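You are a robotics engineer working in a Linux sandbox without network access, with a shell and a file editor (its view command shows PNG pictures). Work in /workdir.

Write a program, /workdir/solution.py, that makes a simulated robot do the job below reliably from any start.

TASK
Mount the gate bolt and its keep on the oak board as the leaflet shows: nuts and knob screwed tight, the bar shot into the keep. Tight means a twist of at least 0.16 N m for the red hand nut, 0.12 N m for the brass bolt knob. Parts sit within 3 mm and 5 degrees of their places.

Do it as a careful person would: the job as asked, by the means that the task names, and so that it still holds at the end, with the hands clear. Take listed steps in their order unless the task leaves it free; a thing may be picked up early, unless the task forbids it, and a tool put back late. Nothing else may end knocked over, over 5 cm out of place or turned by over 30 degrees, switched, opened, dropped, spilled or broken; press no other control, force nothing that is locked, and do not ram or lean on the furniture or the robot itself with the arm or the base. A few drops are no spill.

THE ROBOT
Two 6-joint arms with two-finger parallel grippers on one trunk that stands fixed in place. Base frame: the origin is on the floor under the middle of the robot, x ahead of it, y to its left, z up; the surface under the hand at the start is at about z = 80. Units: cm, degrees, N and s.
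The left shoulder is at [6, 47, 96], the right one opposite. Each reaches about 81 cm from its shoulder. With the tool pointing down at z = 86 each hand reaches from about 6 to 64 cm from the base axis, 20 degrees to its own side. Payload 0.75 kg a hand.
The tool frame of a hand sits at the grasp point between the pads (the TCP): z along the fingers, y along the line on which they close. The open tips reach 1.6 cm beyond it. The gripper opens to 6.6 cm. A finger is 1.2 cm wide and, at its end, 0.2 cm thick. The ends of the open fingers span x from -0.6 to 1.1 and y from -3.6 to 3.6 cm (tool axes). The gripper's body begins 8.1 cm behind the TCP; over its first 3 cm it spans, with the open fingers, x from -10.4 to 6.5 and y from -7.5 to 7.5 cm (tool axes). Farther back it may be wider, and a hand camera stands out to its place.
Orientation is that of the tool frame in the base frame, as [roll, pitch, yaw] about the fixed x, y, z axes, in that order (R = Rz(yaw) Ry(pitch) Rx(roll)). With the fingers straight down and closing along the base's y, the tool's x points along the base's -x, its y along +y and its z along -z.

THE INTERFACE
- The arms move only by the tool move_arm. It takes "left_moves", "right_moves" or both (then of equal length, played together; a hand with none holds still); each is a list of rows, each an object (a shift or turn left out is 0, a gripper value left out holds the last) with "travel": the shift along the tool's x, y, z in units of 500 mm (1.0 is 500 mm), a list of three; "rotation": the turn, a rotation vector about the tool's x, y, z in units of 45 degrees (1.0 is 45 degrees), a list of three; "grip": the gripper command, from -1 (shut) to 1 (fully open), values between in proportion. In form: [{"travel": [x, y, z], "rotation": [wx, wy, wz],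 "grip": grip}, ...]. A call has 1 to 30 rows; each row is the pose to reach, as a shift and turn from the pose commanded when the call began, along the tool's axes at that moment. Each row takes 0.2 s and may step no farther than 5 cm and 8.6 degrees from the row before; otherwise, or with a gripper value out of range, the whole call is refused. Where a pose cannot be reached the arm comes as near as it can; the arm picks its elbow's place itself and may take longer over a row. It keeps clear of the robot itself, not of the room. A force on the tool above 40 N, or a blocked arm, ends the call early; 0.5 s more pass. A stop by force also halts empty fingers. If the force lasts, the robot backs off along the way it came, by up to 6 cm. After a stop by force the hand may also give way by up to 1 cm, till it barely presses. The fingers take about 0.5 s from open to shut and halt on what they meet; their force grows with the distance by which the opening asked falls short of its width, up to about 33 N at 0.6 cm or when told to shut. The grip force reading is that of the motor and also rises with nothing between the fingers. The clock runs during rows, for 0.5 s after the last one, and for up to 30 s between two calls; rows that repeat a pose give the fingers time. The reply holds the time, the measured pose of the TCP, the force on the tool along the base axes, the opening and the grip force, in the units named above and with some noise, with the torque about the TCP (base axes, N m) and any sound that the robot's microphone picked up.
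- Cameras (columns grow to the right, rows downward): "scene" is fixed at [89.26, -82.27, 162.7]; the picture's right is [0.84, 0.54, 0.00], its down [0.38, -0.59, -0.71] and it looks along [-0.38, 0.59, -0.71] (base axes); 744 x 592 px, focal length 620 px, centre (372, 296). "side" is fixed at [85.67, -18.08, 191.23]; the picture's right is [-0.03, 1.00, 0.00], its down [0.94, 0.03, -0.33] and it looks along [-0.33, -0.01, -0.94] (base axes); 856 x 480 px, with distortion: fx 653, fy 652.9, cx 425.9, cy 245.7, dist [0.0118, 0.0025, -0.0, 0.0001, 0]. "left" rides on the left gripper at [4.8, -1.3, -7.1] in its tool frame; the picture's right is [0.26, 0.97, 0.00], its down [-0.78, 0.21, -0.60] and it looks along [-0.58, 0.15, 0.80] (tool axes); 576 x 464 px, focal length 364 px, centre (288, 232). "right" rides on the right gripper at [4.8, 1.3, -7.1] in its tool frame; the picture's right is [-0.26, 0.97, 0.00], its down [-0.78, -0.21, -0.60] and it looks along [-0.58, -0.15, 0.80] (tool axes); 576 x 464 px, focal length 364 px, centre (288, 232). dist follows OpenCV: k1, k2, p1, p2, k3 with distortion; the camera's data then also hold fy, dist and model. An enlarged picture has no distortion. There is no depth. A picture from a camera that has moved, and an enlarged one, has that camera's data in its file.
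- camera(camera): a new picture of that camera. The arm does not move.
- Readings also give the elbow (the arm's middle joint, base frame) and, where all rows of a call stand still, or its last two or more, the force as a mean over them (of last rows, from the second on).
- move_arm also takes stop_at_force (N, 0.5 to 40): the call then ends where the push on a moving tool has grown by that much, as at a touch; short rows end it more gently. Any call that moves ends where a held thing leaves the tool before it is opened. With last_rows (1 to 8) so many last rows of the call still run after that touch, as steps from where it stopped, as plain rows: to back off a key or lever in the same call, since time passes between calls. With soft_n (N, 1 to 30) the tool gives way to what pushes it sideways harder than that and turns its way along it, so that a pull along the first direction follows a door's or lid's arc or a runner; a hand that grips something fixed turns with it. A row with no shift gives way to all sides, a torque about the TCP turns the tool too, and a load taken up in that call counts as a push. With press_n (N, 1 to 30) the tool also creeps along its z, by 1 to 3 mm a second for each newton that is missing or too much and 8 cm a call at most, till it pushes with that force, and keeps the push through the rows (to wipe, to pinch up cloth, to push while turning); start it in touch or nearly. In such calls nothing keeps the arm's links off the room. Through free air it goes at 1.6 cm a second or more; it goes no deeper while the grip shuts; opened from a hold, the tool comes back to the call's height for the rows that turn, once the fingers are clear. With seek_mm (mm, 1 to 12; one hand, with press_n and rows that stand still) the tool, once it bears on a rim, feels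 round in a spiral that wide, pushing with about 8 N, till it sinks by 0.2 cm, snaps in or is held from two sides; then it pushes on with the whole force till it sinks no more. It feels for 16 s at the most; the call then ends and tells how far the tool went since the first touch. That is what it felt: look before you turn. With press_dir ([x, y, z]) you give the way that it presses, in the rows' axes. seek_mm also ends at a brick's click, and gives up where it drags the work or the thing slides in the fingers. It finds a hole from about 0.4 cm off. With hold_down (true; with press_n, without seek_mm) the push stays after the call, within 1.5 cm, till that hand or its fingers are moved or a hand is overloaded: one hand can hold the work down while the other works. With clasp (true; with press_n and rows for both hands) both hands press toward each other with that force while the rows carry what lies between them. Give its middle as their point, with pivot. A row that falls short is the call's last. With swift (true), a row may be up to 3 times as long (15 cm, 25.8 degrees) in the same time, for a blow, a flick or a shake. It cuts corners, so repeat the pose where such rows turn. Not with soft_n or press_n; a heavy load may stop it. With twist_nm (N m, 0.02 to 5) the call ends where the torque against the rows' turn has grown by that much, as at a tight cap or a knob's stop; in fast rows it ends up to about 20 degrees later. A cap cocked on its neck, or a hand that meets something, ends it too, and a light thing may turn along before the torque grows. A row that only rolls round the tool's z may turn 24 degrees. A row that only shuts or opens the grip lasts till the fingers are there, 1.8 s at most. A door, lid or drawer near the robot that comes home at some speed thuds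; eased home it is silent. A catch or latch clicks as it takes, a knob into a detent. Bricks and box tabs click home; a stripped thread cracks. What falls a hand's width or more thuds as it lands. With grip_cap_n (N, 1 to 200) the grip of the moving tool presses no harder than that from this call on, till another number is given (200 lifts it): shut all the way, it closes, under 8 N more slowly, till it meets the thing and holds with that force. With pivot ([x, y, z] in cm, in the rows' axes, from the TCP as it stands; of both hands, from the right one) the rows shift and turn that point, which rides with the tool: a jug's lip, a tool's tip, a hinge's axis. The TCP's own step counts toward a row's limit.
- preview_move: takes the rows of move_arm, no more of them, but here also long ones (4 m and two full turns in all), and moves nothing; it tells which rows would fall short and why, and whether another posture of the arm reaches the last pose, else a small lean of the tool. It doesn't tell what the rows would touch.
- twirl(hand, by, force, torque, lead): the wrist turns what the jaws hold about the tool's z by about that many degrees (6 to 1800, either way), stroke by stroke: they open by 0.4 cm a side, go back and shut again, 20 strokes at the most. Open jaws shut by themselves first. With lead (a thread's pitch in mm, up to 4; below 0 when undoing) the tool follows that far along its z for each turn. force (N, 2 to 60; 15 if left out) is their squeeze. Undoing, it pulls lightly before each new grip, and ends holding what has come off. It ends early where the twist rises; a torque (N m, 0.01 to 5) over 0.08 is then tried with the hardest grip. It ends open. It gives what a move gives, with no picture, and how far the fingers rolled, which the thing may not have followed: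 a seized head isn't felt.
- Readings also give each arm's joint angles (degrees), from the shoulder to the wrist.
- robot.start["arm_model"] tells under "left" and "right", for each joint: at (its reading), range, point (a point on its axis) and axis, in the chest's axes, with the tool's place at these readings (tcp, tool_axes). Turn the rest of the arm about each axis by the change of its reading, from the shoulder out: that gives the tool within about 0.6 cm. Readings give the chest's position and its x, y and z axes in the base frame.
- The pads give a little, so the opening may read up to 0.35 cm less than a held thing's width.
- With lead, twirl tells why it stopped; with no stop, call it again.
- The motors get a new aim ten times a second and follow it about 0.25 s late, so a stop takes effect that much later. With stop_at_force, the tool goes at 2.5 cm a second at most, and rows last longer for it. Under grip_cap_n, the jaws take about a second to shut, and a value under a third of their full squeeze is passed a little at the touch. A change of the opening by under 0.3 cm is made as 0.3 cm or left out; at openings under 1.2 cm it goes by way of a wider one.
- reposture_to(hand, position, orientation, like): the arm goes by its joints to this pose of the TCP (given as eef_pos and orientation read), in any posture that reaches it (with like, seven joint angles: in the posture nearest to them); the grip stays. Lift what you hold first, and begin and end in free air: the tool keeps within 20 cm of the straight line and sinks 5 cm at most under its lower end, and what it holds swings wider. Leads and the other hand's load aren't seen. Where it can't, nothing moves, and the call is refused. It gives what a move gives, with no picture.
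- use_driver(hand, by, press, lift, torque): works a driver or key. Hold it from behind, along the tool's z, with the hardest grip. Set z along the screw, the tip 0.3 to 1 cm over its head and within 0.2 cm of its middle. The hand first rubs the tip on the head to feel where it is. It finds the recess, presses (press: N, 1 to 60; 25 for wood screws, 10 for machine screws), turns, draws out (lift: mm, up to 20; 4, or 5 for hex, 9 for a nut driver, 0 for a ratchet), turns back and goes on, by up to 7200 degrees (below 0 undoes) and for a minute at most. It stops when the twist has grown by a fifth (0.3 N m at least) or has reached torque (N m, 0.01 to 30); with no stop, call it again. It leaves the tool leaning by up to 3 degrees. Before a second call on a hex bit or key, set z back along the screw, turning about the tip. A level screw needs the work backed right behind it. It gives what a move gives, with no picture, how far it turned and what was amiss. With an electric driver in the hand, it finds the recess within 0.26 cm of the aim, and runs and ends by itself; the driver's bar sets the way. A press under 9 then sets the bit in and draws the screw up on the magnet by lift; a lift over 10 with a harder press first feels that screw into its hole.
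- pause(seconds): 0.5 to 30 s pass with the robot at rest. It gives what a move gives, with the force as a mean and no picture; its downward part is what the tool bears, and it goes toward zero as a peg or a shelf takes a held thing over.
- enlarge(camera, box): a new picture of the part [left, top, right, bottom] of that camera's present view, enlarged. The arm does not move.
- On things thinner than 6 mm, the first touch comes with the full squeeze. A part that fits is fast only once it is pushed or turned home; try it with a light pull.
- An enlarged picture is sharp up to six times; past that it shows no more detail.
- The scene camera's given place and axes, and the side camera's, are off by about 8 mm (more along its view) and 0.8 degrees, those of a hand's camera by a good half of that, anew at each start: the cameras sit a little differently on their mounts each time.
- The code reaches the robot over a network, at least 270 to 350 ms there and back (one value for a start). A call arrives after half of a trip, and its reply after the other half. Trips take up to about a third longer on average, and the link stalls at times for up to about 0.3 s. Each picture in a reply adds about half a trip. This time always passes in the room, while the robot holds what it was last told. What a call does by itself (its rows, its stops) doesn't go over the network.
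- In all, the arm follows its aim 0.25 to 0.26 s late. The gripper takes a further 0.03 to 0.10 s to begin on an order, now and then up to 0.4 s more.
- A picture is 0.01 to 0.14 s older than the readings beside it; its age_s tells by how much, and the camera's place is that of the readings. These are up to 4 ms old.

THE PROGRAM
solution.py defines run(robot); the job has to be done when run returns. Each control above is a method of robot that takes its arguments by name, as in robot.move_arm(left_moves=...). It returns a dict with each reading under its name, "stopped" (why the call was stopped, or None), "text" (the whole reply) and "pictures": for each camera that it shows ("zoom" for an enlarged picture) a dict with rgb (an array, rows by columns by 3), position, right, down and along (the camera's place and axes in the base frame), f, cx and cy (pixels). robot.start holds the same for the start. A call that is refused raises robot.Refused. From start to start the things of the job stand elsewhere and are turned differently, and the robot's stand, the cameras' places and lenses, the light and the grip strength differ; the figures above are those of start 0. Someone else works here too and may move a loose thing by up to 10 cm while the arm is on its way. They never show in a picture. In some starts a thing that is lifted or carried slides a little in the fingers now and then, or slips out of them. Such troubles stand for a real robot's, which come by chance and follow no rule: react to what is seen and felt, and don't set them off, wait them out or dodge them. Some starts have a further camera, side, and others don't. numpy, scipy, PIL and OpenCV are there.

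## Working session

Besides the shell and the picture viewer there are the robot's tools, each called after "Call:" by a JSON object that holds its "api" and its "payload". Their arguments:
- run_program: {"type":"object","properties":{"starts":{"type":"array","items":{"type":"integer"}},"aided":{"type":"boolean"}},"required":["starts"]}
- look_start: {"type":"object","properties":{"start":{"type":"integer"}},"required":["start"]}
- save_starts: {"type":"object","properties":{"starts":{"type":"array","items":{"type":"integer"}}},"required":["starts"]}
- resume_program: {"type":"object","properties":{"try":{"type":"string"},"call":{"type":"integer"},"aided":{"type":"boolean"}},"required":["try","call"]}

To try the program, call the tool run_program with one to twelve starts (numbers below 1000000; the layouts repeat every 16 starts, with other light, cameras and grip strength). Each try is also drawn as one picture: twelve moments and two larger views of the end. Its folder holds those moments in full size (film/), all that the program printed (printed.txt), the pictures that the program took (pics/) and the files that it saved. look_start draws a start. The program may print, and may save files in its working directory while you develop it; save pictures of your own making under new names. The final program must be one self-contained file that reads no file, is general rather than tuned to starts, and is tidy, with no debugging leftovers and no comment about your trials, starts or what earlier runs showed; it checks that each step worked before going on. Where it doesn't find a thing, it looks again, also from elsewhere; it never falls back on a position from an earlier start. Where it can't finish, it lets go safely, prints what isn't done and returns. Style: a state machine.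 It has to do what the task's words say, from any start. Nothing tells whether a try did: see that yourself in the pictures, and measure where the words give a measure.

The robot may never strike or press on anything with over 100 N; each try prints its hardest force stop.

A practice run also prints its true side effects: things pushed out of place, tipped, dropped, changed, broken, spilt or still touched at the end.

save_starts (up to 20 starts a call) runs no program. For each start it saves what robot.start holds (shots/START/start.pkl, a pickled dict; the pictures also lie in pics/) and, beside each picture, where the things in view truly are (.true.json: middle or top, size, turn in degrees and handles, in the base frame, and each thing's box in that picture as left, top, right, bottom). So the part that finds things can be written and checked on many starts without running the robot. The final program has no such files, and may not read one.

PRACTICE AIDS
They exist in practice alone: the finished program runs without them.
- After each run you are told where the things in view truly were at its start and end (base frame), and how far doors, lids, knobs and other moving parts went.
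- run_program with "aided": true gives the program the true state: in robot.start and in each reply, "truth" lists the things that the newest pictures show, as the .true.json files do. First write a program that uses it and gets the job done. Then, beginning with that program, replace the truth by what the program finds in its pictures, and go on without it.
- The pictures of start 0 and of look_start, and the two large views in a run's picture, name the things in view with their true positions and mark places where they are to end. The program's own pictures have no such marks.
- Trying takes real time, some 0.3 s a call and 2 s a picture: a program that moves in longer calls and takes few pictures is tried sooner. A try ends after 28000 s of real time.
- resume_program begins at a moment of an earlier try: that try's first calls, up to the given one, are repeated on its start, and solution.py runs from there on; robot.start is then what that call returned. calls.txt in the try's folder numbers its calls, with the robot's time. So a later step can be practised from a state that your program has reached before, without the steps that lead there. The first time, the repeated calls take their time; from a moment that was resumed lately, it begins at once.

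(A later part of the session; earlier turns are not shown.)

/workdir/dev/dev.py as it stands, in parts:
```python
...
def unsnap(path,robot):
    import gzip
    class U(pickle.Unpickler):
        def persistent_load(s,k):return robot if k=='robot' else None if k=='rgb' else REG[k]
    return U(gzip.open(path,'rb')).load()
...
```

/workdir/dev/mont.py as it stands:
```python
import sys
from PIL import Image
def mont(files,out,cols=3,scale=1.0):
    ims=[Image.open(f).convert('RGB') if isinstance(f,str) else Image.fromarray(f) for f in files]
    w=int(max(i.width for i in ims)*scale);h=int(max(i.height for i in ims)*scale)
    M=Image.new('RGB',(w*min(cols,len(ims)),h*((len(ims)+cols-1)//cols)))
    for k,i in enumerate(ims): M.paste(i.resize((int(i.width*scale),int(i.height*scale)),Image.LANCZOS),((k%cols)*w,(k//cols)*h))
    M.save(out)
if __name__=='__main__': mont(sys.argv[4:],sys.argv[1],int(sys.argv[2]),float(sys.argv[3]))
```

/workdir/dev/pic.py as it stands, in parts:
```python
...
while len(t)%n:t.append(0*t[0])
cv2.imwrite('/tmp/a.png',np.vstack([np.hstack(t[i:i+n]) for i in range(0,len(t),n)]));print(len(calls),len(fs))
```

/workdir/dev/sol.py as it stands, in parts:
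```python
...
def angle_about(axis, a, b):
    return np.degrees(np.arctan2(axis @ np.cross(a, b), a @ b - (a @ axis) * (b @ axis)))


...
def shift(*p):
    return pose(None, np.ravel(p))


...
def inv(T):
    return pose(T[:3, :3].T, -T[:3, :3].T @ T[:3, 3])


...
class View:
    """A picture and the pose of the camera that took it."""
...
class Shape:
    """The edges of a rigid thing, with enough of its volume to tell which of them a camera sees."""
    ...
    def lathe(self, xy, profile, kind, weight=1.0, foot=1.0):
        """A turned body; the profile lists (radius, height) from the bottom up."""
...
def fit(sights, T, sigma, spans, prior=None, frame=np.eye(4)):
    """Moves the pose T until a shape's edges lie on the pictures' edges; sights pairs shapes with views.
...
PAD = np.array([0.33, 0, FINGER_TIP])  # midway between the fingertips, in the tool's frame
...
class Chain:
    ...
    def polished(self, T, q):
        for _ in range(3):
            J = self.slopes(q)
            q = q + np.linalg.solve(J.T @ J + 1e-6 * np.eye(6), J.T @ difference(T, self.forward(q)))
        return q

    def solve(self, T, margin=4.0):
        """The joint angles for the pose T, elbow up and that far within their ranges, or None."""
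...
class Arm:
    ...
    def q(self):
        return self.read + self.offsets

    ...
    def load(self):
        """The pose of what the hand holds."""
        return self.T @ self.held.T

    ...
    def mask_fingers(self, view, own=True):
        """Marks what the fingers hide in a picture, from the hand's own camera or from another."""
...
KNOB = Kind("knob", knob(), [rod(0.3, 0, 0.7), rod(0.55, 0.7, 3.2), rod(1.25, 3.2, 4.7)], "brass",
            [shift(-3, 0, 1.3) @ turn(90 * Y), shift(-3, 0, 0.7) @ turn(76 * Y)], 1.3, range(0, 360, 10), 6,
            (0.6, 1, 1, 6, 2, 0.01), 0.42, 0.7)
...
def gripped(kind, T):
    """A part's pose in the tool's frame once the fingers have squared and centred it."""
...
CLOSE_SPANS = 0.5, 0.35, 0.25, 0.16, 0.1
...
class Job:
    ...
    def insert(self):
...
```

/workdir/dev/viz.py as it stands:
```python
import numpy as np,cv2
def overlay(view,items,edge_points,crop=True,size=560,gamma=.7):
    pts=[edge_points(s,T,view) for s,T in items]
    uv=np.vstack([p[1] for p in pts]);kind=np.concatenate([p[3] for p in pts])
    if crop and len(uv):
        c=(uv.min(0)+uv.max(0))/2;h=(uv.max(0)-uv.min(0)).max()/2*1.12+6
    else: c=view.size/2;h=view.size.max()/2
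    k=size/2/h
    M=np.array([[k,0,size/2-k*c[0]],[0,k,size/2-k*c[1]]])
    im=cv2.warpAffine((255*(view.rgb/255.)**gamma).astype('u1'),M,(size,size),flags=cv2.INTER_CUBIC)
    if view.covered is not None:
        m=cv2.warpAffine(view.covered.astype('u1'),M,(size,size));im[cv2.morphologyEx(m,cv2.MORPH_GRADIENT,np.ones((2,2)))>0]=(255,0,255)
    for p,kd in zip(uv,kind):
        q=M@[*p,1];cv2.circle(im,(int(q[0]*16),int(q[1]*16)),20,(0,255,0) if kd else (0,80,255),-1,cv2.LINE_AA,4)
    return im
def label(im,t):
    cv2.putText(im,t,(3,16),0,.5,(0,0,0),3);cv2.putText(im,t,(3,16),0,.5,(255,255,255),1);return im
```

```bash
cd /workdir; cat > dev/ovs.py <<'E'
import sys,cv2,numpy as np
# ovs.py RUN name[:0] ... : the zoomed half (or :0 the first half) of these overlays
t=[];run=sys.argv[1]
for a in sys.argv[2:]:
    if a.startswith('0') and '_start' in a:run=a;continue
    n,*k=a.split(':');c,*r=n.split('_');im=cv2.imread(f'/workdir/runs/{run}/ov/{int(c):04d}_{r[0]}.jpg')
    im=(im[:,:480] if k else im[:,-480:])[40:440].copy();cv2.putText(im,a,(4,22),0,.6,(255,255,255),2);t.append(im)
n=4 if len(t)>6 else 3
while len(t)%n:t.append(0*t[0])
im=np.vstack([np.hstack(t[i:i+n]) for i in range(0,len(t),n)]);cv2.imwrite('/tmp/a.png',cv2.resize(im,None,fx=.8,fy=.8,interpolation=cv2.INTER_AREA) if n==4 else im)
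E
python dev/ovs.py 037_start50 851_marks 853_held 855_marks 862_held 864_marks 873_held 875_marks 884_held; awk '$1>=855 && $1<=884' runs/037_start50/moves.txt | cut -c1-110
```

```text
856 1759.0 r rows4 p[42.11, -8.76, 90.75] F[12.9, 13.3, -2.4] M[-0.09, 0.18, -0.01] w2.38 f33.1
857 1760.6 r rows4 p[42.03, -8.81, 90.84] F[12.3, 12.8, -1.3] M[-0.1, 0.21, -0.03] w2.38 f32.5
858 1762.3 r rows4 p[42.08, -8.77, 90.82] F[8.2, 9.3, -0.5] M[-0.05, 0.12, -0.01] w2.38 f33.1
859 1763.9 r rows4 p[42.07, -8.81, 90.85] F[4.8, 4.1, -3.3] M[0.19, -0.01, -0.04] w2.38 f32.9
860 1765.6 r rows4 p[42.04, -8.79, 90.87] F[9.5, 10.0, -1.9] M[-0.09, -0.05, -0.01] w2.38 f33.3
861 1768.0 r rows8 p[42.08, -8.86, 90.34] F[-1.2, -1.4, 5.8] M[0.02, 0.19, 0.0] w2.38 f33.5
865 1772.5 r rows7 p[42.05, -8.95, 91.09] F[1.1, 0.8, -7.0] M[0.18, -0.1, -0.03] w2.38 f33.1
868 1775.8 r rows4 p[42.01, -9.02, 91.48] F[-0.1, 0.4, -7.0] M[0.2, -0.05, -0.07] w2.38 f32.7
869 1777.9 r rows6 p[39.58, -10.18, 92.7] F[2.6, 1.9, 2.1] M[-0.1, 0.2, 0.02] w2.38 f32.8
872 1783.1 r rows5 p[41.79, -9.0, 91.29] F[-8.4, -9.5, -1.4] M[0.14, -0.18, -0.02] w2.38 f32.8
876 1787.5 r rows7 p[41.64, -9.04, 90.48] F[9.7, 11.4, -1.8] M[-0.11, 0.21, -0.02] w2.38 f32.8
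877 1789.2 r rows4 p[41.58, -9.14, 90.64] F[8.5, 8.7, -2.7] M[0.06, 0.04, -0.05] w2.38 f33.1
878 1790.8 r rows4 p[41.57, -9.15, 90.67] F[5.9, 6.3, -2.6] M[-0.1, 0.15, -0.07] w2.38 f33.0
879 1792.5 r rows4 p[41.57, -9.14, 90.68] F[5.0, 6.1, -2.2] M[-0.05, 0.19, -0.02] w2.38 f32.9
880 1794.1 r rows4 p[41.62, -9.19, 90.71] F[2.0, 3.3, -3.8] M[0.19, -0.08, 0.01] w2.38 f33.2
881 1796.6 r rows8 p[41.71, -9.14, 90.17] F[0.2, -0.1, 2.7] M[-0.11, 0.15, -0.05] w2.38 f32.9
883 1803.4 r rows27 p[41.47, -9.27, 89.68] F[-5.8, -8.2, -0.7] M[0.06, -0.01, -0.01] w2.35 f32.9
```

View /tmp/a.png

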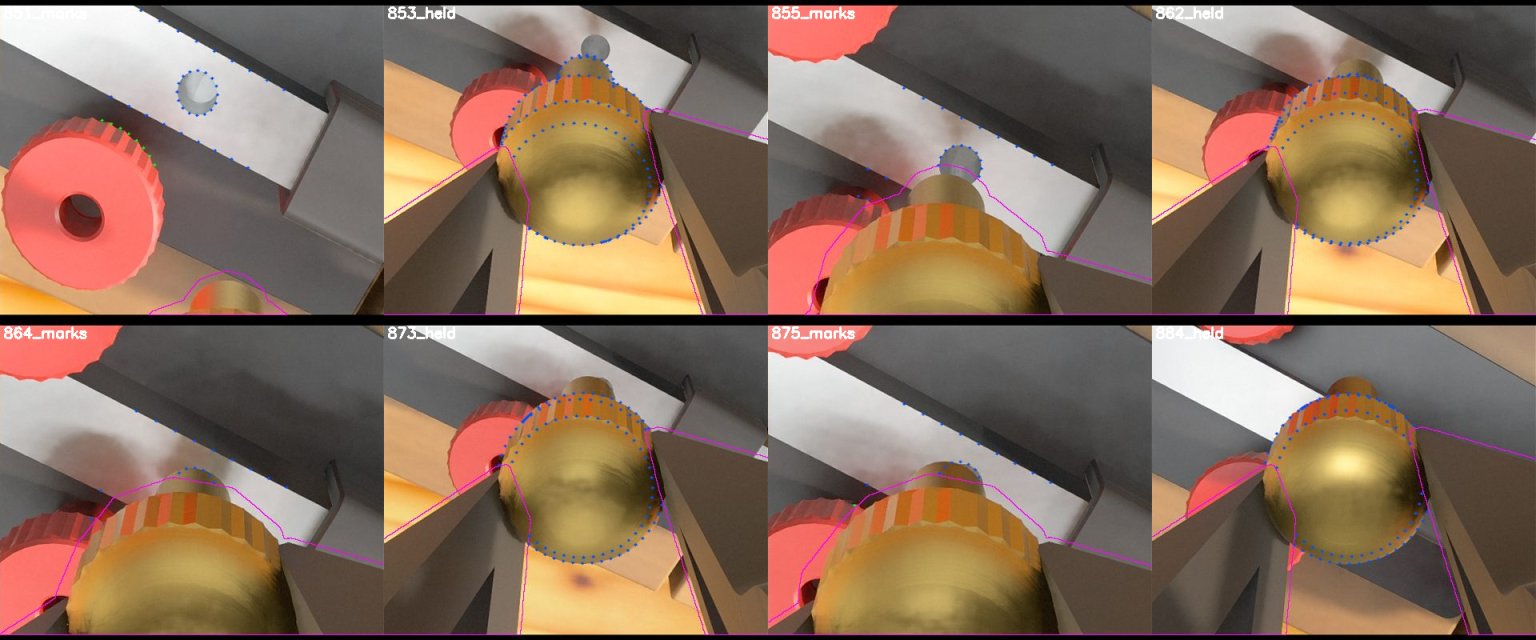

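```bash
cd /workdir; sed -n 1,135p dev/src/20_shape.py; sed -n 172,191p dev/src/20_shape.py; grep -n "^def \|^class " dev/src/20_shape.py | tail -12
```

```text
# ---------------------------------------------------------------- shapes, and fitting them to pictures

# A material is told from its surroundings by one mix of R, G and B that is higher inside it.
ANY, BLACK, RED, STEEL, SHADE = range(5)
SIGHT_LINE = np.r_[0.1:1:0.1, 1:4.5:0.2][:, None]
MIX = np.array([[0, 0, 0], [-1, 0, 0.6], [1, -2, 1], [-0.35, 0, 1], [-0.6, -0.3, 0]], float)


class Shape:
    """The edges of a rigid thing, with enough of its volume to tell which of them a camera sees."""

    def __init__(self, step):
        self.step, self.rows, self.limbs, self.boxes, self.rounds = step, [], [], [], []

    def edge(self, a, b, n1, n2, kind=ANY, smooth=False, weight=1.0, face=False):
        a, b = np.array(a, float), np.array(b, float)
        length = np.linalg.norm(b - a)
        count = max(1, round(length / self.step))
        weight *= min(1.0, length / self.step)
        for t in (np.arange(count) + 0.5) / count:
            self.rows.append([*(a + t * (b - a)), *((b - a) / length), *n1, *n2, kind, smooth, weight, face])

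    def prism(self, outline, lo, hi, kind, axes=(0, 1, 2), weights=(1.0, 1.0), face=False):
        """An anticlockwise outline in the first two axes, drawn out along the third."""
        A = np.eye(3)[list(axes)]
        pts = np.array(outline, float) @ A[:2]
        sides = unit(np.roll(pts, -1, 0) - pts)
        normals = np.cross(sides, A[2])
        for i, a in enumerate(pts):
            b = pts[(i + 1) % len(pts)]
            if weights[0]:
                self.edge(a + lo * A[2], b + lo * A[2], -A[2], normals[i], kind, weight=weights[0])
            self.edge(a + hi * A[2], b + hi * A[2], A[2], normals[i], kind, weight=weights[1], face=face)
            if weights[0]:
                smooth = normals[i] @ normals[i - 1] > 0.5
                self.edge(a + lo * A[2], a + hi * A[2], normals[i - 1], normals[i], kind, smooth, weights[0])

    def ring(self, centre, r, n1, n2, kind, weight=1.0, count=None, face=False, smooth=False):
        """A circle about z; the normals of the faces that meet in it are given as (outward, up)."""
        count = count or max(12, round(2 * np.pi * r / self.step))
        for t in np.arange(count) * 2 * np.pi / count:
            out, up = np.array([np.cos(t), np.sin(t), 0]), np.array([0, 0, 1.0])
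            self.rows.append([*(centre + r * out), -out[1], out[0], 0, *(n1[0] * out + n1[1] * up),
                              *(n2[0] * out + n2[1] * up), kind, smooth, weight, face])

    def lathe(self, xy, profile, kind, weight=1.0, foot=1.0):
        """A turned body; the profile lists (radius, height) from the bottom up."""
        pts = np.array(profile, float)
        sides = unit(np.diff(pts, axis=0))
        normals = np.vstack([[0, -1], sides[:, ::-1] * [1, -1], [0, 1]])
        for i, (r, z) in enumerate(pts):
            if i or foot:
                self.ring(np.array([*xy, z]), r, normals[i], normals[i + 1], kind, weight * (1 if i else foot),
                          smooth=normals[i] @ normals[i + 1] > 0.9)
        for a, b, n in zip(pts, pts[1:], normals[1:]):
            if b[1] > a[1]:
                self.limbs.append((np.array([*xy, 0.0]), a, b, n, kind, weight))
        self.rounds.append((np.array(xy, float), pts))

    def solid(self, lo, hi):
        self.boxes.append((np.array(lo, float), np.array(hi, float)))

    def inside(self, P, margin=0.03):
        hit = np.zeros(P.shape[:-1], bool)
        for lo, hi in self.boxes:
            hit |= ((P > lo + margin) & (P < hi - margin)).all(-1)
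        for xy, pts in self.rounds:
            r = np.interp(P[..., 2], pts[:, 1], pts[:, 0], left=0, right=0)
            hit |= np.hypot(P[..., 0] - xy[0], P[..., 1] - xy[1]) < r - margin
        return hit

    def seen(self, eye):
        """Points of the edges seen from eye: place, tangent, outward direction, material and weight."""
        rows = [np.asarray(self.rows)]
        self.rows = rows[0]
        for origin, a, b, n, kind, weight in self.limbs:
            d = eye - origin
            reach = (a[0] * n[0] - (d[2] - a[1]) * n[1]) / (n[0] * max(np.hypot(*d[:2]), 1e-6))
            if abs(reach) < 1:
                count = max(1, round(np.linalg.norm(b - a) / min(self.step, 0.2)))
                for t in np.arctan2(d[1], d[0]) + np.arccos(reach) * np.array([1, -1]):
                    B = np.array([[np.cos(t), np.sin(t), 0], [0, 0, 1]])
                    normal, look = n @ B, 0.01 * unit(d - a @ B)
                    rows.append([[*(origin + (a + s * (b - a)) @ B), *(unit(b - a) @ B), *(normal + look),
                                  *(normal - look), kind, 1, weight, 0] for s in (np.arange(count) + 0.5) / count])
        rows = np.vstack(rows)
        to_eye = unit(eye - rows[:, :3])
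        f1, f2 = (rows[:, 6:9] * to_eye).sum(1) > 0, (rows[:, 9:12] * to_eye).sum(1) > 0
        keep = (f1 ^ f2) | (f1 & f2 & (rows[:, 13] == 0))
        rows, to_eye, crease, f1 = rows[keep], to_eye[keep], (f1 & f2)[keep], f1[keep]
        line = to_eye[:, None] * SIGHT_LINE
        keep = ~self.inside(rows[:, None, :3] + line).any(1)
        face = (rows[:, 15] > 0) & f1
        inner = ~face & (crease | self.inside(rows[:, None, :3] - line).any(1))
        out = np.where(face[:, None], rows[:, 9:12] - rows[:, 6:9] * (rows[:, 6:9] * rows[:, 9:12]).sum(1)[:, None],
                       rows[:, 6:9] + rows[:, 9:12])
        kind = np.where(inner, ANY, rows[:, 12]).astype(int)
        weight = rows[:, 14] * np.where(inner, 0.4, 1.0)
        return rows[keep, :3], rows[keep, 3:6], out[keep], kind[keep], weight[keep]


class Group:
    """Shapes at given poses that are fitted as one. Screens are further shapes that only hide them;
    if marks are given, only the edges close to these points count."""

    def __init__(self, members, screens=(), marks=None):
        self.members, self.screens, self.marks = list(members), list(screens), marks

    def seen(self, eye):
        found = []
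        for i, (shape, T) in enumerate(self.members):
            P, D, out, kind, weight = shape.seen(apply(inv(T), eye))
            P, free = apply(T, P), np.ones(len(P), bool)
            if self.marks is not None:
                free = np.linalg.norm(P[:, None] - self.marks, axis=2).min(1) < 0.9
            line = P[:, None] + unit(eye - P)[:, None] * SIGHT_LINE
            for other, place in self.members[:i] + self.members[i + 1:] + self.screens:
                free &= ~other.inside(apply(inv(place), line)).any(1)
            found.append([a[free] for a in (P, D @ T[:3, :3].T, out @ T[:3, :3].T, kind, weight)])
        return [np.concatenate(a) for a in zip(*found)]


def rounded(a, b, r):
    turn = np.radians([0, 30, 60, 90])
    return [((a - r) * sx + r * np.cos(t + k * np.pi / 2), (b - r) * sy + r * np.sin(t + k * np.pi / 2))
            for k, (sx, sy) in enumerate([(1, 1), (-1, 1), (-1, -1), (1, -1)]) for t in turn]


SHEET, GUIDE_TOP, GUIDE_OUT, GUIDE_IN, HOLE_Y, HOLE_R = 0.3, 2.0, 0.97, 0.73, 2.0, 0.36


def fitting(half, guides, holes):
    """The bolt plate or the keep: a sheet with holes, under square guides that run along x."""
    for xy in STUDS:
        stud(s, xy)
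    stud(s, (KEEP_X, 2), 0.9)
    return s


def hand_nut():
    s = Shape(0.15)
    s.lathe((0, 0), [(0.65, 0), (0.65, 1.8), (1.19, 1.8), (1.19, 2.8)], RED, foot=0.7)
    s.ring(np.array([0, 0, 2.8]), 0.32, (0, 1), (-1, 0), ANY)
    return s


def knob():
    s = Shape(0.15)
    s.lathe((0, 0), [(0.2, 0), (0.3, 0.12), (0.3, 0.7), (0.55, 0.7), (0.55, 3.0), (1.25, 3.4), (1.25, 4.3),
                     (1.05, 4.58), (0.6, 4.75), (0.05, 4.8)], ANY)
    return s


192:def steel_bar(hole):
210:def parts_board():
218:def leaflet():
230:def candidates(view, uv, normal, kind, span):
250:def edge_points(shape, T, view):
266:def fit(sights, T, sigma, spans, prior=None, frame=np.eye(4)):
307:def surest(fits):
315:def finger_corners(side, width, length):
322:def fingers(width):
334:def hand_balls(opening, sign, lengths=(0.45, 1.1, 2, 3.2, 4.5, 6)):
343:def placed(T, balls):
347:def apart(a, b):
```

```bash
cd /workdir; awk '/^def edge_points/,0' dev/src/20_shape.py | awk '/^def finger_corners/{exit} {print}'; cat dev/pics.py | head -30; ls runs/037_start50/pics | tail -3
```

```text
def edge_points(shape, T, view):
    P, D, out, kind, weight = shape.seen(apply(inv(T), view.T[:3, 3]))
    W = apply(T, P)
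    uv = view.project(W)
    tangent = view.project(W + 0.01 * D @ T[:3, :3].T) - uv
    normal = unit(tangent[:, ::-1] * [1, -1] + 1e-9)
    normal *= np.where((normal * (view.project(W + 0.01 * out @ T[:3, :3].T) - uv)).sum(1) < 0, -1, 1)[:, None]
    depth = view.depth(W)
    weight = weight * np.clip(np.linalg.norm(tangent, axis=1) * depth / view.f / 0.007, 0, 1)
    ok = view.shows(W)
    return P[ok], uv[ok], normal[ok], kind[ok], weight[ok], depth[ok]


NUDGES = [nudged(np.eye(4), 1e-3 * e) for e in np.eye(6)]


def fit(sights, T, sigma, spans, prior=None, frame=np.eye(4)):
    """Moves the pose T until a shape's edges lie on the pictures' edges; sights pairs shapes with views.

    sigma (cm and degrees, at and along a frame in the shape) is how far it may stray from the prior pose,
    and spans are how far the edges are sought in each round. Returns the pose and the share of edges found.
    """
    prior = T if prior is None else prior
    R, p = frame[:3, :3], frame[:3, 3]
    A = np.block([[R.T, np.radians(np.cross(p, R.T))], [np.zeros((3, 3)), R.T]]) / np.asarray(sigma)[:, None]
    stiff, share = A.T @ A, 0.0
    for span in spans:
        parts = []
        for shape, view in sights:
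            P, uv, normal, kind, weight, depth = edge_points(shape, T, view)
            if len(P) < 6:
                continue
            scale = view.f / np.median(depth)
            pixels = max(2.5, span * scale)
            offset, strength = candidates(view, uv, normal, kind, pixels)
            J = np.stack([((view.project(apply(T @ step, P)) - uv) * normal).sum(1) * 1e3 for step in NUDGES], 1)
            noise = np.full(len(P), np.hypot(0.4, 0.012 * scale))
            parts.append((J, offset, strength, weight, np.full(len(P), pixels), noise))
        if not parts:
            return T, 0.0
        J, offset, strength, weight, pixels, noise = (np.concatenate(a) for a in zip(*parts))
        away = inv(T) @ prior
        x0, x = np.r_[away[:3, 3], rotvec(away[:3, :3])], np.zeros(6)
        for width in (0.7, 0.5, 0.4, 0.3, 0.22, 0.16, 0.16):
            tolerance = np.maximum(width * pixels, 1.3 * noise)
            miss = offset - (J @ x)[:, None]
            like = strength * np.exp(-0.5 * (miss / tolerance[:, None]) ** 2)
            total = like.sum(1) + 1e-9
            w = weight * total / (total + 0.15) / np.maximum(tolerance, noise) ** 2
            H = J.T @ (J * w[:, None]) + stiff
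            x = x + np.linalg.solve(H, J.T @ (w * (like * miss).sum(1) / total) + stiff @ (x0 - x))
        T = nudged(T, x)
        near = strength * np.exp(-0.5 * ((offset - (J @ x)[:, None]) / (2.5 * noise[:, None])) ** 2)
        share = near.max(1) @ weight / weight.sum()
    return T, share


def surest(fits):
    return max(fits, key=lambda found: found[1], default=(None, 0.0))


FINGER_TIP = 1.6
PAD = np.array([0.33, 0, FINGER_TIP])  # midway between the fingertips, in the tool's frame


import sys;sys.path.insert(0,'/workdir/dev')
from expl import *
from mont import mont
from viz import *
ims=[]
L=pickle.load(open(f'runs/{sys.argv[1]}/log.pkl','rb'))
for i,(n,kw,r,t) in enumerate(L):
    if n in('camera','enlarge') and int(sys.argv[2])<=i<=int(sys.argv[3]):
        p=list(unpack(r)['pictures'].values())[0];ims.append(label(p['rgb'],f'{i} {t}'))
mont(ims[:20],'/tmp/a.png',5,.6)
995_left.png
997_left.json
997_left.png
```

```bash
cd /workdir; awk '/^def candidates/,/^def edge_points/' dev/src/20_shape.py | head -20; cat dev/pic.py; cat dev/viz.py | head -30; awk '/^class View/,/def cover/' dev/src/10_geo.py | head -22; for s in 49 50 51 54 58; do echo $s $(awk '/=====/{k=($5=="knob")} k&&/sight_held/{printf "%s ", substr($1,2)}' runs/037_start$s/trace.txt); done
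```

```text
def candidates(view, uv, normal, kind, span):
    """Looks across each edge point for steps in colour: the best three, as offsets and strengths."""
    step = max(0.5, span / 12)
    s = np.arange(-span - 2 * step, span + 2.01 * step, step)
    along = normal[:, ::-1] * [1, -1]
    grid, side = uv[:, None] + s[:, None] * normal[:, None], along[:, None] * max(1.2, step)
    strips = view.sample(np.hstack([grid - side, grid, grid + side]), max(0.7, 0.7 * step))
    strip = strips.reshape(len(uv), 3, len(s), 3).mean(1)
    change = strip[:, 2:] - strip[:, :-2]
    level = np.sqrt(strip[:, 1:-1].mean(2) + 25)
    plain = np.linalg.norm(change, axis=2) * 0.5
    strength = np.where(kind[:, None] == ANY, plain, -np.einsum("nsc,nc->ns", change, MIX[kind])) / level
    a, b, c = strength[:, :-2], strength[:, 1:-1], strength[:, 2:]
    peak = np.where((b > a) & (b >= c) & (b > 0), b, 0)
    offset = s[2:-2] + step * 0.5 * (a - c) / np.minimum(a - 2 * b + c, -1e-6)
    best = np.argsort(-peak, axis=1)[:, :3]
    peak, offset = np.take_along_axis(peak, best, 1), np.take_along_axis(offset, best, 1)
    return np.where(peak > 0, offset, 0), peak ** 2 / (peak ** 2 + 0.25) * (peak / (peak[:, :1] + 1e-6)) ** 0.5


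import sys,glob,cv2,numpy as np
# pic.py RUN call call ... : the program's pictures at these calls
d='/workdir/runs/'+sys.argv[1]
calls=[int(l.split()[0]) for l in open(d+'/calls.txt') if l.split() and l.split()[-1] in('camera','enlarge')]
fs=sorted((f for f in glob.glob(d+'/pics/*.png') if not f.split('/')[-1].startswith('000')),key=lambda f:int(f.split('/')[-1].split('_')[0]))
m=dict(zip(calls[::-1],fs[::-1]))
t=[cv2.resize(cv2.imread(m[int(c)]),(576,464)) for c in sys.argv[2:]]
for im,c in zip(t,sys.argv[2:]):cv2.putText(im,c,(5,20),0,.7,(0,255,255),2)
n=min(3,len(t))
while len(t)%n:t.append(0*t[0])
cv2.imwrite('/tmp/a.png',np.vstack([np.hstack(t[i:i+n]) for i in range(0,len(t),n)]));print(len(calls),len(fs))
import numpy as np,cv2
def overlay(view,items,edge_points,crop=True,size=560,gamma=.7):
    pts=[edge_points(s,T,view) for s,T in items]
    uv=np.vstack([p[1] for p in pts]);kind=np.concatenate([p[3] for p in pts])
    if crop and len(uv):
        c=(uv.min(0)+uv.max(0))/2;h=(uv.max(0)-uv.min(0)).max()/2*1.12+6
    else: c=view.size/2;h=view.size.max()/2
    k=size/2/h
    M=np.array([[k,0,size/2-k*c[0]],[0,k,size/2-k*c[1]]])
    im=cv2.warpAffine((255*(view.rgb/255.)**gamma).astype('u1'),M,(size,size),flags=cv2.INTER_CUBIC)
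    if view.covered is not None:
        m=cv2.warpAffine(view.covered.astype('u1'),M,(size,size));im[cv2.morphologyEx(m,cv2.MORPH_GRADIENT,np.ones((2,2)))>0]=(255,0,255)
    for p,kd in zip(uv,kind):
        q=M@[*p,1];cv2.circle(im,(int(q[0]*16),int(q[1]*16)),20,(0,255,0) if kd else (0,80,255),-1,cv2.LINE_AA,4)
    return im
def label(im,t):
    cv2.putText(im,t,(3,16),0,.5,(0,0,0),3);cv2.putText(im,t,(3,16),0,.5,(255,255,255),1);return im
class View:
    """A picture and the pose of the camera that took it."""

    def __init__(self, picture):
        self.rgb = picture["rgb"]
        self.given = pose(squared_up([picture[k] for k in ("right", "down", "along")]), picture["position"])
        self.T = self.given
        self.f, self.c = picture["f"], np.array([picture["cx"], picture["cy"]]) - 0.5
        self.size = np.array(self.rgb.shape[1::-1])
        self.covered = np.zeros(self.rgb.shape[:2], bool)
        self.colours = {}

    def sample(self, uv, blur=0.7):
        """The picture's colours at a grid of points, blurred by that many pixels."""
        low = np.clip(uv.min((0, 1)) - 3 * blur - 2, 0, self.size - 2).astype(int)
        high = np.clip(uv.max((0, 1)) + 3 * blur + 3, low + 2, self.size).astype(int)
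        patch = cv2.GaussianBlur(self.rgb[low[1]:high[1], low[0]:high[0]].astype("f4"), (0, 0), blur)
        return cv2.remap(patch, (uv - low).astype("f4"), None, cv2.INTER_LINEAR, borderMode=cv2.BORDER_REPLICATE)

    def depth(self, P):
        return (np.asarray(P, float) - self.T[:3, 3]) @ self.T[:3, 2]

49 934 936 954 956 969 975 982 984
50 831 833 847 853 862 873 882 884 889
51 1142 1144 1163 1169 1178 1191 1200
54 729 731 749 751 764 770 779 790 798 800
58 811 867 869 884 890 898 900
```

```bash
cd /workdir; cat > dev/raw.py <<'E'
import sys;sys.path.insert(0,'/workdir/dev')
import glob,json,functools
from dev import *
@functools.cache
def files(run):
    d='/workdir/runs/'+run
    calls=[int(l.split()[0]) for l in open(d+'/calls.txt') if l.split() and l.split()[-1] in('camera','enlarge')]
    fs=sorted((f for f in glob.glob(d+'/pics/*.png') if not f.split('/')[-1].startswith('000')),key=lambda f:int(f.split('/')[-1].split('_')[0]))
    return dict(zip(calls[::-1],fs[::-1]))
def job_at(run,call):
    n=max(c for c in (int(f.split('/')[-1].split('.')[0]) for f in glob.glob(f'/workdir/runs/{run}/snap/*')) if c<=call)
    return unsnap(f'/workdir/runs/{run}/snap/{n}.pkl.gz',None)
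def raw(run,call,job=None,width=None):
    """the view at that call, with its pose as the program had it"""
    f=files(run)[call];p=json.load(open(f[:-4]+'.json'));p['rgb']=cv2.imread(f)[...,::-1].copy();v=View(p)
    job=job or job_at(run,call)
    for l in open(f'/workdir/runs/{run}/moves.txt'):
        if int(l.split()[0])<call:
            job.hands.arms[l.split()[2]=='l'].width=float(l.split(' w')[1].split()[0])
    best=None
    for a in job.hands.arms:
        T=v.given@inv(a.given_mount);q=a.chain.solve(T,-5)
        if q is not None and (best is None or abs(q[0]-45)<best[0]):best=(abs(q[0]-45),a,a.chain.polished(T,q))
    if best is None:return v
    return v
def pose_view(v,a):
    T=v.given@inv(a.given_mount);a.read=a.chain.polished(T,a.chain.solve(T,-5))
    v.T,v.arm,v.read,v.width=a.T@a.mount,a,a.read,a.width;a.mask_fingers(v);return v
def sheet(ims,n=4,out='/tmp/a.png'):
    ims=list(ims)
    while len(ims)%n:ims.append(0*ims[0])
    cv2.imwrite(out,np.vstack([np.hstack(ims[i:i+n]) for i in range(0,len(ims),n)])[...,::-1])
E
python - <<'E'
import sys;sys.path.insert(0,'/workdir/dev')
from raw import *
ims=[]
for s,c in [(49,956),(50,833),(54,751),(58,869),(49,975),(51,1169),(54,770),(58,890)]:
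    run=f'037_start{s}';job=job_at(run,c);v=raw(run,c,job);a=job.arm;pose_view(v,a);v.T=a.mount
    T,sh=fit([(KNOB.shape,v)],a.held.T,(0.4,0.08,0.3,1.5,6,1.5),CLOSE_SPANS,frame=inv(a.held.T)@shift(PAD))
    ims.append(label(overlay(v,[(KNOB.shape,T)],edge_points,size=390),f'{s} {c} {sh:.2f}'))
sheet(ims)
E
```

```text
(no output)
```

View /tmp/a.png

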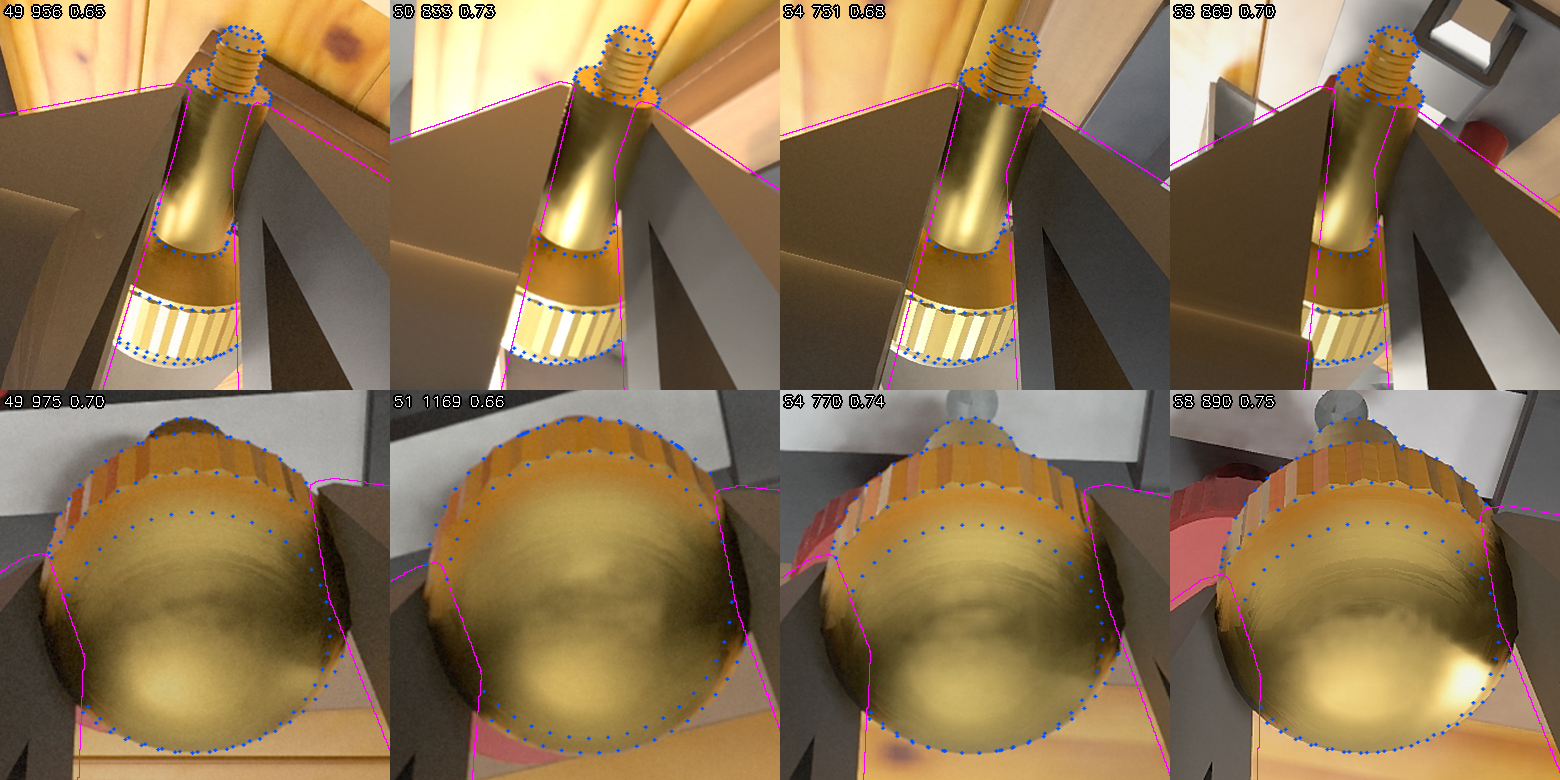

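```bash
cd /workdir; for s in 49 51 54 58; do echo == $s; awk '/===== /{k=($5=="knob" && ($4=="PICK"||$4=="HAND_OVER"||$4=="SEAT"||$4=="PLAN"))} k' runs/037_start$s/trace.txt | grep "fetch\|identify\|grasp\|sight_held\|PRINT\|lower\|is_fast\|wind" | sed 's/ [0-9]*s\]/]/;s/  */ /g;s/\[ /[/g;s/share //;s/nominal//;s/; the comm.*//' | cut -c1-110 | head -17; done
```

```text
== 49
[827] identify knob 0.34 d[0.98 -0.18 0.26] [-4.64 3.01 -0.02]
[827] PRINT knob, pick: the knob is not where it was
[872] fetch right give cost 14.6 thing [25.77 -17.85 80.92] z[0.23 0.97 0.01] yaw76.9 spot [27.48 1.47 82.12]
[874] identify knob 0.34 d[0.63 -0. 0.41] [-4.12 1.63 -0.05]
[874] PRINT knob, pick: the knob is not where it was
[919] fetch right give cost 15.5 thing [26.48 -18.27 80.78] z[0.21 0.98 0.05] yaw77.6 spot [30.33 1.94 81.98]
[921] identify knob 0.45 d[1.11 0.27 0.09] [4.19 -4.52 -0.04]
[932] grasp 0.54 d[-0.58 0.05 -0.02] [-2.03 1.54 -0.01] w1.0
[934] sight_held 0.57 d[-0.03 -0.03 0.08] [-0.52 -0.67 0.01] w1.0  [1.85 -0.03 2.31]
[940] fetch left give cost 8.8 thing [30.42 1.99 82.18] z[0.73 -0.68 0.05] yaw-42.7 spot None
[943] identify knob 0.46 d[1.34 0.26 -0.35] [3.48 -3.28 -0.01]
[943] fetch left give cost 9.8 thing [30.39 2.38 80.82] z[0.69 -0.72 0.11] yaw-46.2 spot None
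[945] identify knob 0.53 d[-0.09 -0.02 0.02] [1.84 -4.41 0.01]
[952] grasp 0.52 d[-0.38 -0.03 -0.03] [0.68 -1.77 -0. ] w1.0
[954] sight_held 0.66 d[0.07 0.02 0.05] [-0.37 -2.46 -0.09] w1.0  [1.87 0.02 1.23]
[956] sight_held 0.65 d[-0.04 -0. -0.02] [-0.07 0.88 0.01] w1.0  [1.89 0.01 1.18]
[965] grasp 0.71 d[0. 0.04 -0.03] [0.51 -0.04 -0. ] w2.37
== 51
[1130] identify knob 0.56 d[-0.28 -0.08 -0.16] [-0.46 0.61 0. ]
[1140] grasp 0.51 d[-0.06 -0.01 -0.04] [-0.01 -0.04 -0. ] w0.97
[1142] sight_held 0.55 d[0.05 0.04 0.07] [0.7 -2.69 -0.01] w0.97  [1.94 0.04 1.27]
[1144] sight_held 0.73 d[-0.08 -0.02 -0.04] [-0.31 0.82 -0. ] w0.97  [1.97 0.02 1.19]
[1159] grasp 0.51 d[0.1 -0.26 -0.03] [-3.2 -0.87 0. ] w2.38
[1163] sight_held 0.76 d[0.14 0.07 -0.2 ] [0.99 -1.97 0.01] w2.38  [0.39 -0.13 5.16]
[1169] sight_held 0.66 d[0.25 0.85 0.16] [13.74 -4.54 -0.5 ] w2.38  [-0.49 -0.23 4.98]
[1178] sight_held 0.65 d[0.06 -0.02 0.1 ] [-0.17 -0.94 -0. ] w2.38  [-0.46 -0.28 4.88]
[1178] lower True part-goal [0.28 -0.34 0.29 0.35 -0.16 -1.1 ] entry 0.72
[1179] wind True 322 twist -0.014 q5 -62
[1184] is_fast False
[1191] sight_held 0.67 d[0. 0.05 -0. ] [0.16 0.49 0.01] w2.38  [-0.5 -0.28 4.87]
[1200] sight_held 0.59 d[0.1 0.51 -0.01] [7.44 -1.33 -0.53] w2.38  [-1.01 -0.28 4.74]
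[1200] lower True part-goal [-1.03 -1.04 -0.81 -2.69 9.9 -1.49] entry 0.72
[1206] is_fast True
[1256] fetch left give cost 15.3 thing [58.77 10.27 81.99] z[0.89 0.45 -0.06] yaw-153.3 spot None
[1258] identify knob 0.28 d[0.18 -0.3 1. ] [-2.93 4.91 -0.03]
== 54
[720] identify knob 0.67 d[-0.22 0.23 0.38] [1.61 -3.07 -0.02]
[727] grasp 0.57 d[0.07 0.01 0.01] [-0.47 -0.48 0. ] w1.01
[729] sight_held 0.68 d[-0.16 0.03 0.2 ] [1.5 4.92 0.02] w1.01  [1.92 0.03 1.95]
[735] fetch left give cost 8.9 thing [45.67 15.9 82.28] z[-0.58 -0.81 0.02] yaw-125.4 spot None
[737] identify knob 0.61 d[0.68 0.1 -0.53] [-6.86 -7.63 0.06]
[737] fetch left give cost 8.9 thing [46.05 16.26 81.59] z[-0.47 -0.87 0.16] yaw-118.5 spot None
[739] identify knob 0.59 d[0.23 -0.06 0. ] [-0.21 -1.55 0. ]
[747] grasp 0.57 d[-0.04 0.01 0.01] [0.37 -2.2 0. ] w1.01
[749] sight_held 0.75 d[0.27 -0. 0.15] [-0.85 -1.64 -0.05] w1.01  [1.8 -0. 1.45]
[751] sight_held 0.68 d[-0.04 -0. -0.01] [-0.01 0.66 0.02] w1.01  [1.81 -0.01 1.4 ]
[760] grasp 0.59 d[0.02 0.05 -0.03] [0.7 -0.52 0. ] w2.38
[764] sight_held 0.81 d[-0.07 -0.06 0.1 ] [0.35 0.25 0. ] w2.38  [0.35 0.03 4.88]
[770] sight_held 0.74 d[0.01 0.01 0.02] [0.33 -0.22 0. ] w2.38  [0.34 0.03 4.86]
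[779] sight_held 0.62 d[-0.25 -0.26 -0.01] [-4.03 3.86 -0.03] w2.38  [0.69 0.12 4.87]
[779] lower False part-goal [0.41 -0. 0.75 0.84 -5.76 -0.05] entry 0.72
[784] is_fast False
[790] sight_held 0.74 d[0.25 0.27 0.03] [4.24 -3.97 0.17] w2.38  [0.33 0.03 4.88]
== 58
[800] identify knob 0.55 d[0.28 0.19 -0.04] [-2.03 5.07 0.02]
[809] grasp 0.51 d[-0.03 -0.03 -0.06] [0.44 0.72 -0. ] w0.99
[811] sight_held 0.59 d[0.09 0.05 0.11] [-0.07 -2.29 -0.07] w0.99  [1.96 0.05 1.43]
[812] PRINT knob, hand_over: the left arm stopped in row 6 (left hand): the held thing left the tool
[857] fetch left give cost 9.2 thing [38.67 5.7 81.73] z[0.87 0.47 -0.17] yaw-151.7 spot None
[859] identify knob 0.56 d[-0.07 0.13 0.04] [-0.83 0.4 0. ]
[865] grasp 0.50 d[-0.1 -0.02 -0.02] [0.09 -0.16 0. ] w0.99
[867] sight_held 0.55 d[0.07 0.04 0.11] [0.13 -2.94 -0.09] w0.99  [2. 0.04 1.24]
[869] sight_held 0.70 d[-0.04 -0.01 -0.01] [-0.2 0.54 0.01] w0.99  [2.01 0.03 1.2 ]
[880] grasp 0.72 d[0.08 -0.05 -0.08] [-0.27 -0.82 0. ] w2.36
[884] sight_held 0.77 d[-0.01 0.1 -0.29] [1.26 -0.1 -0.01] w2.36  [0.49 0.09 5.15]
[890] sight_held 0.75 d[0.01 -0.02 0.02] [-0.33 -0.34 0.01] w2.36  [0.47 0.07 5.13]
[898] sight_held 0.74 d[0.14 -0.03 -0.12] [-0.31 -1.79 0.03] w2.36  [0.33 0.09 5.25]
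[900] sight_held 0.74 d[0.14 -0.04 0.02] [-0.54 -1.93 0.04] w2.36  [0.19 0.1 5.23]
[900] lower False part-goal [-0.02 -0.14 0.75 -0.81 1.34 -0.02] entry 0.72
[902] wind False 322 twist 0.049 q5 158
[908] is_fast True
```

```bash
cd /workdir; cat > dev/knobfit.py <<'E'
import sys;sys.path.insert(0,'/workdir/dev')
from raw import *
D=[]
for s,cs in {49:[934,954,956,969,975,982],50:[831,833,847,853,862,873],51:[1142,1144,1163],54:[729,749,751,764,770,779,790],58:[811,867,869,884,890,898]}.items():
    run=f'037_start{s}'
    for c in cs:
        job=job_at(run,c);v=raw(run,c,job);a=job.arm
        if a.held is None:continue
        pose_view(v,a);v.T=a.mount;D.append([f'{s} {c}',v,gripped(KNOB,a.held.T),a.grip.use])
def mk(p):
    s=Shape(0.15);r,zb,zt,r1,z1,r2,z2,zc,rb=p
    s.lathe((0,0),[(0.2,0),(0.3,0.12),(0.3,0.7),(0.55,0.7),(0.55,zc),(rb,zb),(r,zt),(r1,z1),(r2,z2),(0.5,4.75),(0.05,4.8)],ANY)
    R=np.array(s.rows);R[R[:,2]>zt+0.01,13]=1;s.rows=R
    return s
SIG=(0.4,0.03,0.3,0.4,6,0.4)
def score(p,keep=False):
    s=mk(p);t=[]
    for d in D:
        T,sh=fit([(s,d[1])],d[2],SIG,CLOSE_SPANS[1:] if keep else CLOSE_SPANS[3:],frame=inv(d[2])@shift(PAD));t.append(sh)
        if keep:d[2]=gripped(KNOB,T)
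    return np.mean(t)
if __name__=='__main__':
    p=np.array([1.25,3.4,4.3,1.15,4.47,0.9,4.63,3.0,1.25]);print(score(p,True))
    for step in (0.06,0.04,0.025,0.015):
        best=score(p,True);best=score(p)
        for i in range(len(p)):
            for sg in(1,-1):
                while True:
                    q=p.copy();q[i]+=sg*step;sc=score(q)
                    if sc>best+2e-4:p,best=q,sc
                    else:break
        print(step,best,p.round(3).tolist(),flush=True)
    score(p,True)
    for d in D:print(d[0],d[3],d[2][:3,3],round(angle_about(Y,Z,-d[2][:3,2]),1))
    sheet([label(overlay(d[1],[(mk(p),d[2])],edge_points,size=390),d[0]) for d in D[1::2][:8]])
E
time python dev/knobfit.py
```

```text
0.7407798369834051
0.06 0.7786274216621508 [1.19, 3.46, 4.36, 1.15, 4.47, 0.96, 4.75, 2.94, 1.13]
0.04 0.7802340169284554 [1.19, 3.46, 4.36, 1.15, 4.47, 0.96, 4.75, 2.94, 1.13]
0.025 0.7799867130044441 [1.19, 3.46, 4.36, 1.15, 4.47, 0.96, 4.75, 2.94, 1.13]
0.015 0.7802370109447155 [1.19, 3.46, 4.36, 1.15, 4.47, 0.945, 4.75, 2.94, 1.13]
49 934 give [1.91 0.   2.24] 68.9
49 954 give [1.85 0.   1.32] 86.3
49 956 give [1.88 0.   1.23] 87.2
49 969 mount [0.34 0.   4.7 ] -3.8
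49 975 mount [0.33 0.   4.7 ] -3.9
49 982 mount [0.12 0.   4.69] -6.6
50 831 give [1.9  0.   1.22] 88.3
50 833 give [1.94 0.   1.11] 88.8
50 847 mount [0.65 0.   4.68] -1.7
50 853 mount [0.65 0.   4.68] -1.8
50 862 mount [0.17 0.   4.64] -8.9
50 873 mount [0.59 0.   4.69] -2.7
51 1142 give [1.94 0.   1.28] 97.7
51 1144 give [1.96 0.   1.22] 98.3
51 1163 mount [0.43 0.   4.73] -4.1
54 729 give [1.88 0.   2.09] 69.1
54 749 give [1.78 0.   1.49] 88.0
54 751 give [1.79 0.   1.45] 88.5
54 764 mount [0.41 0.   4.5 ] -3.8
54 770 mount [0.4  0.   4.51] -3.9
54 779 mount [0.1  0.   4.52] -8.4
54 790 mount [0.4  0.   4.53] -4.0
58 811 give [1.98 0.   1.37] 87.7
58 867 give [2.   0.   1.23] 87.0
58 869 give [2.01 0.   1.21] 87.4
58 884 mount [0.56 0.   4.72] -3.3
58 890 mount [0.56 0.   4.73] -3.2
58 898 mount [0.44 0.   4.82] -4.7
real	0m18.352s
user	0m18.306s
sys	0m0.103s
```

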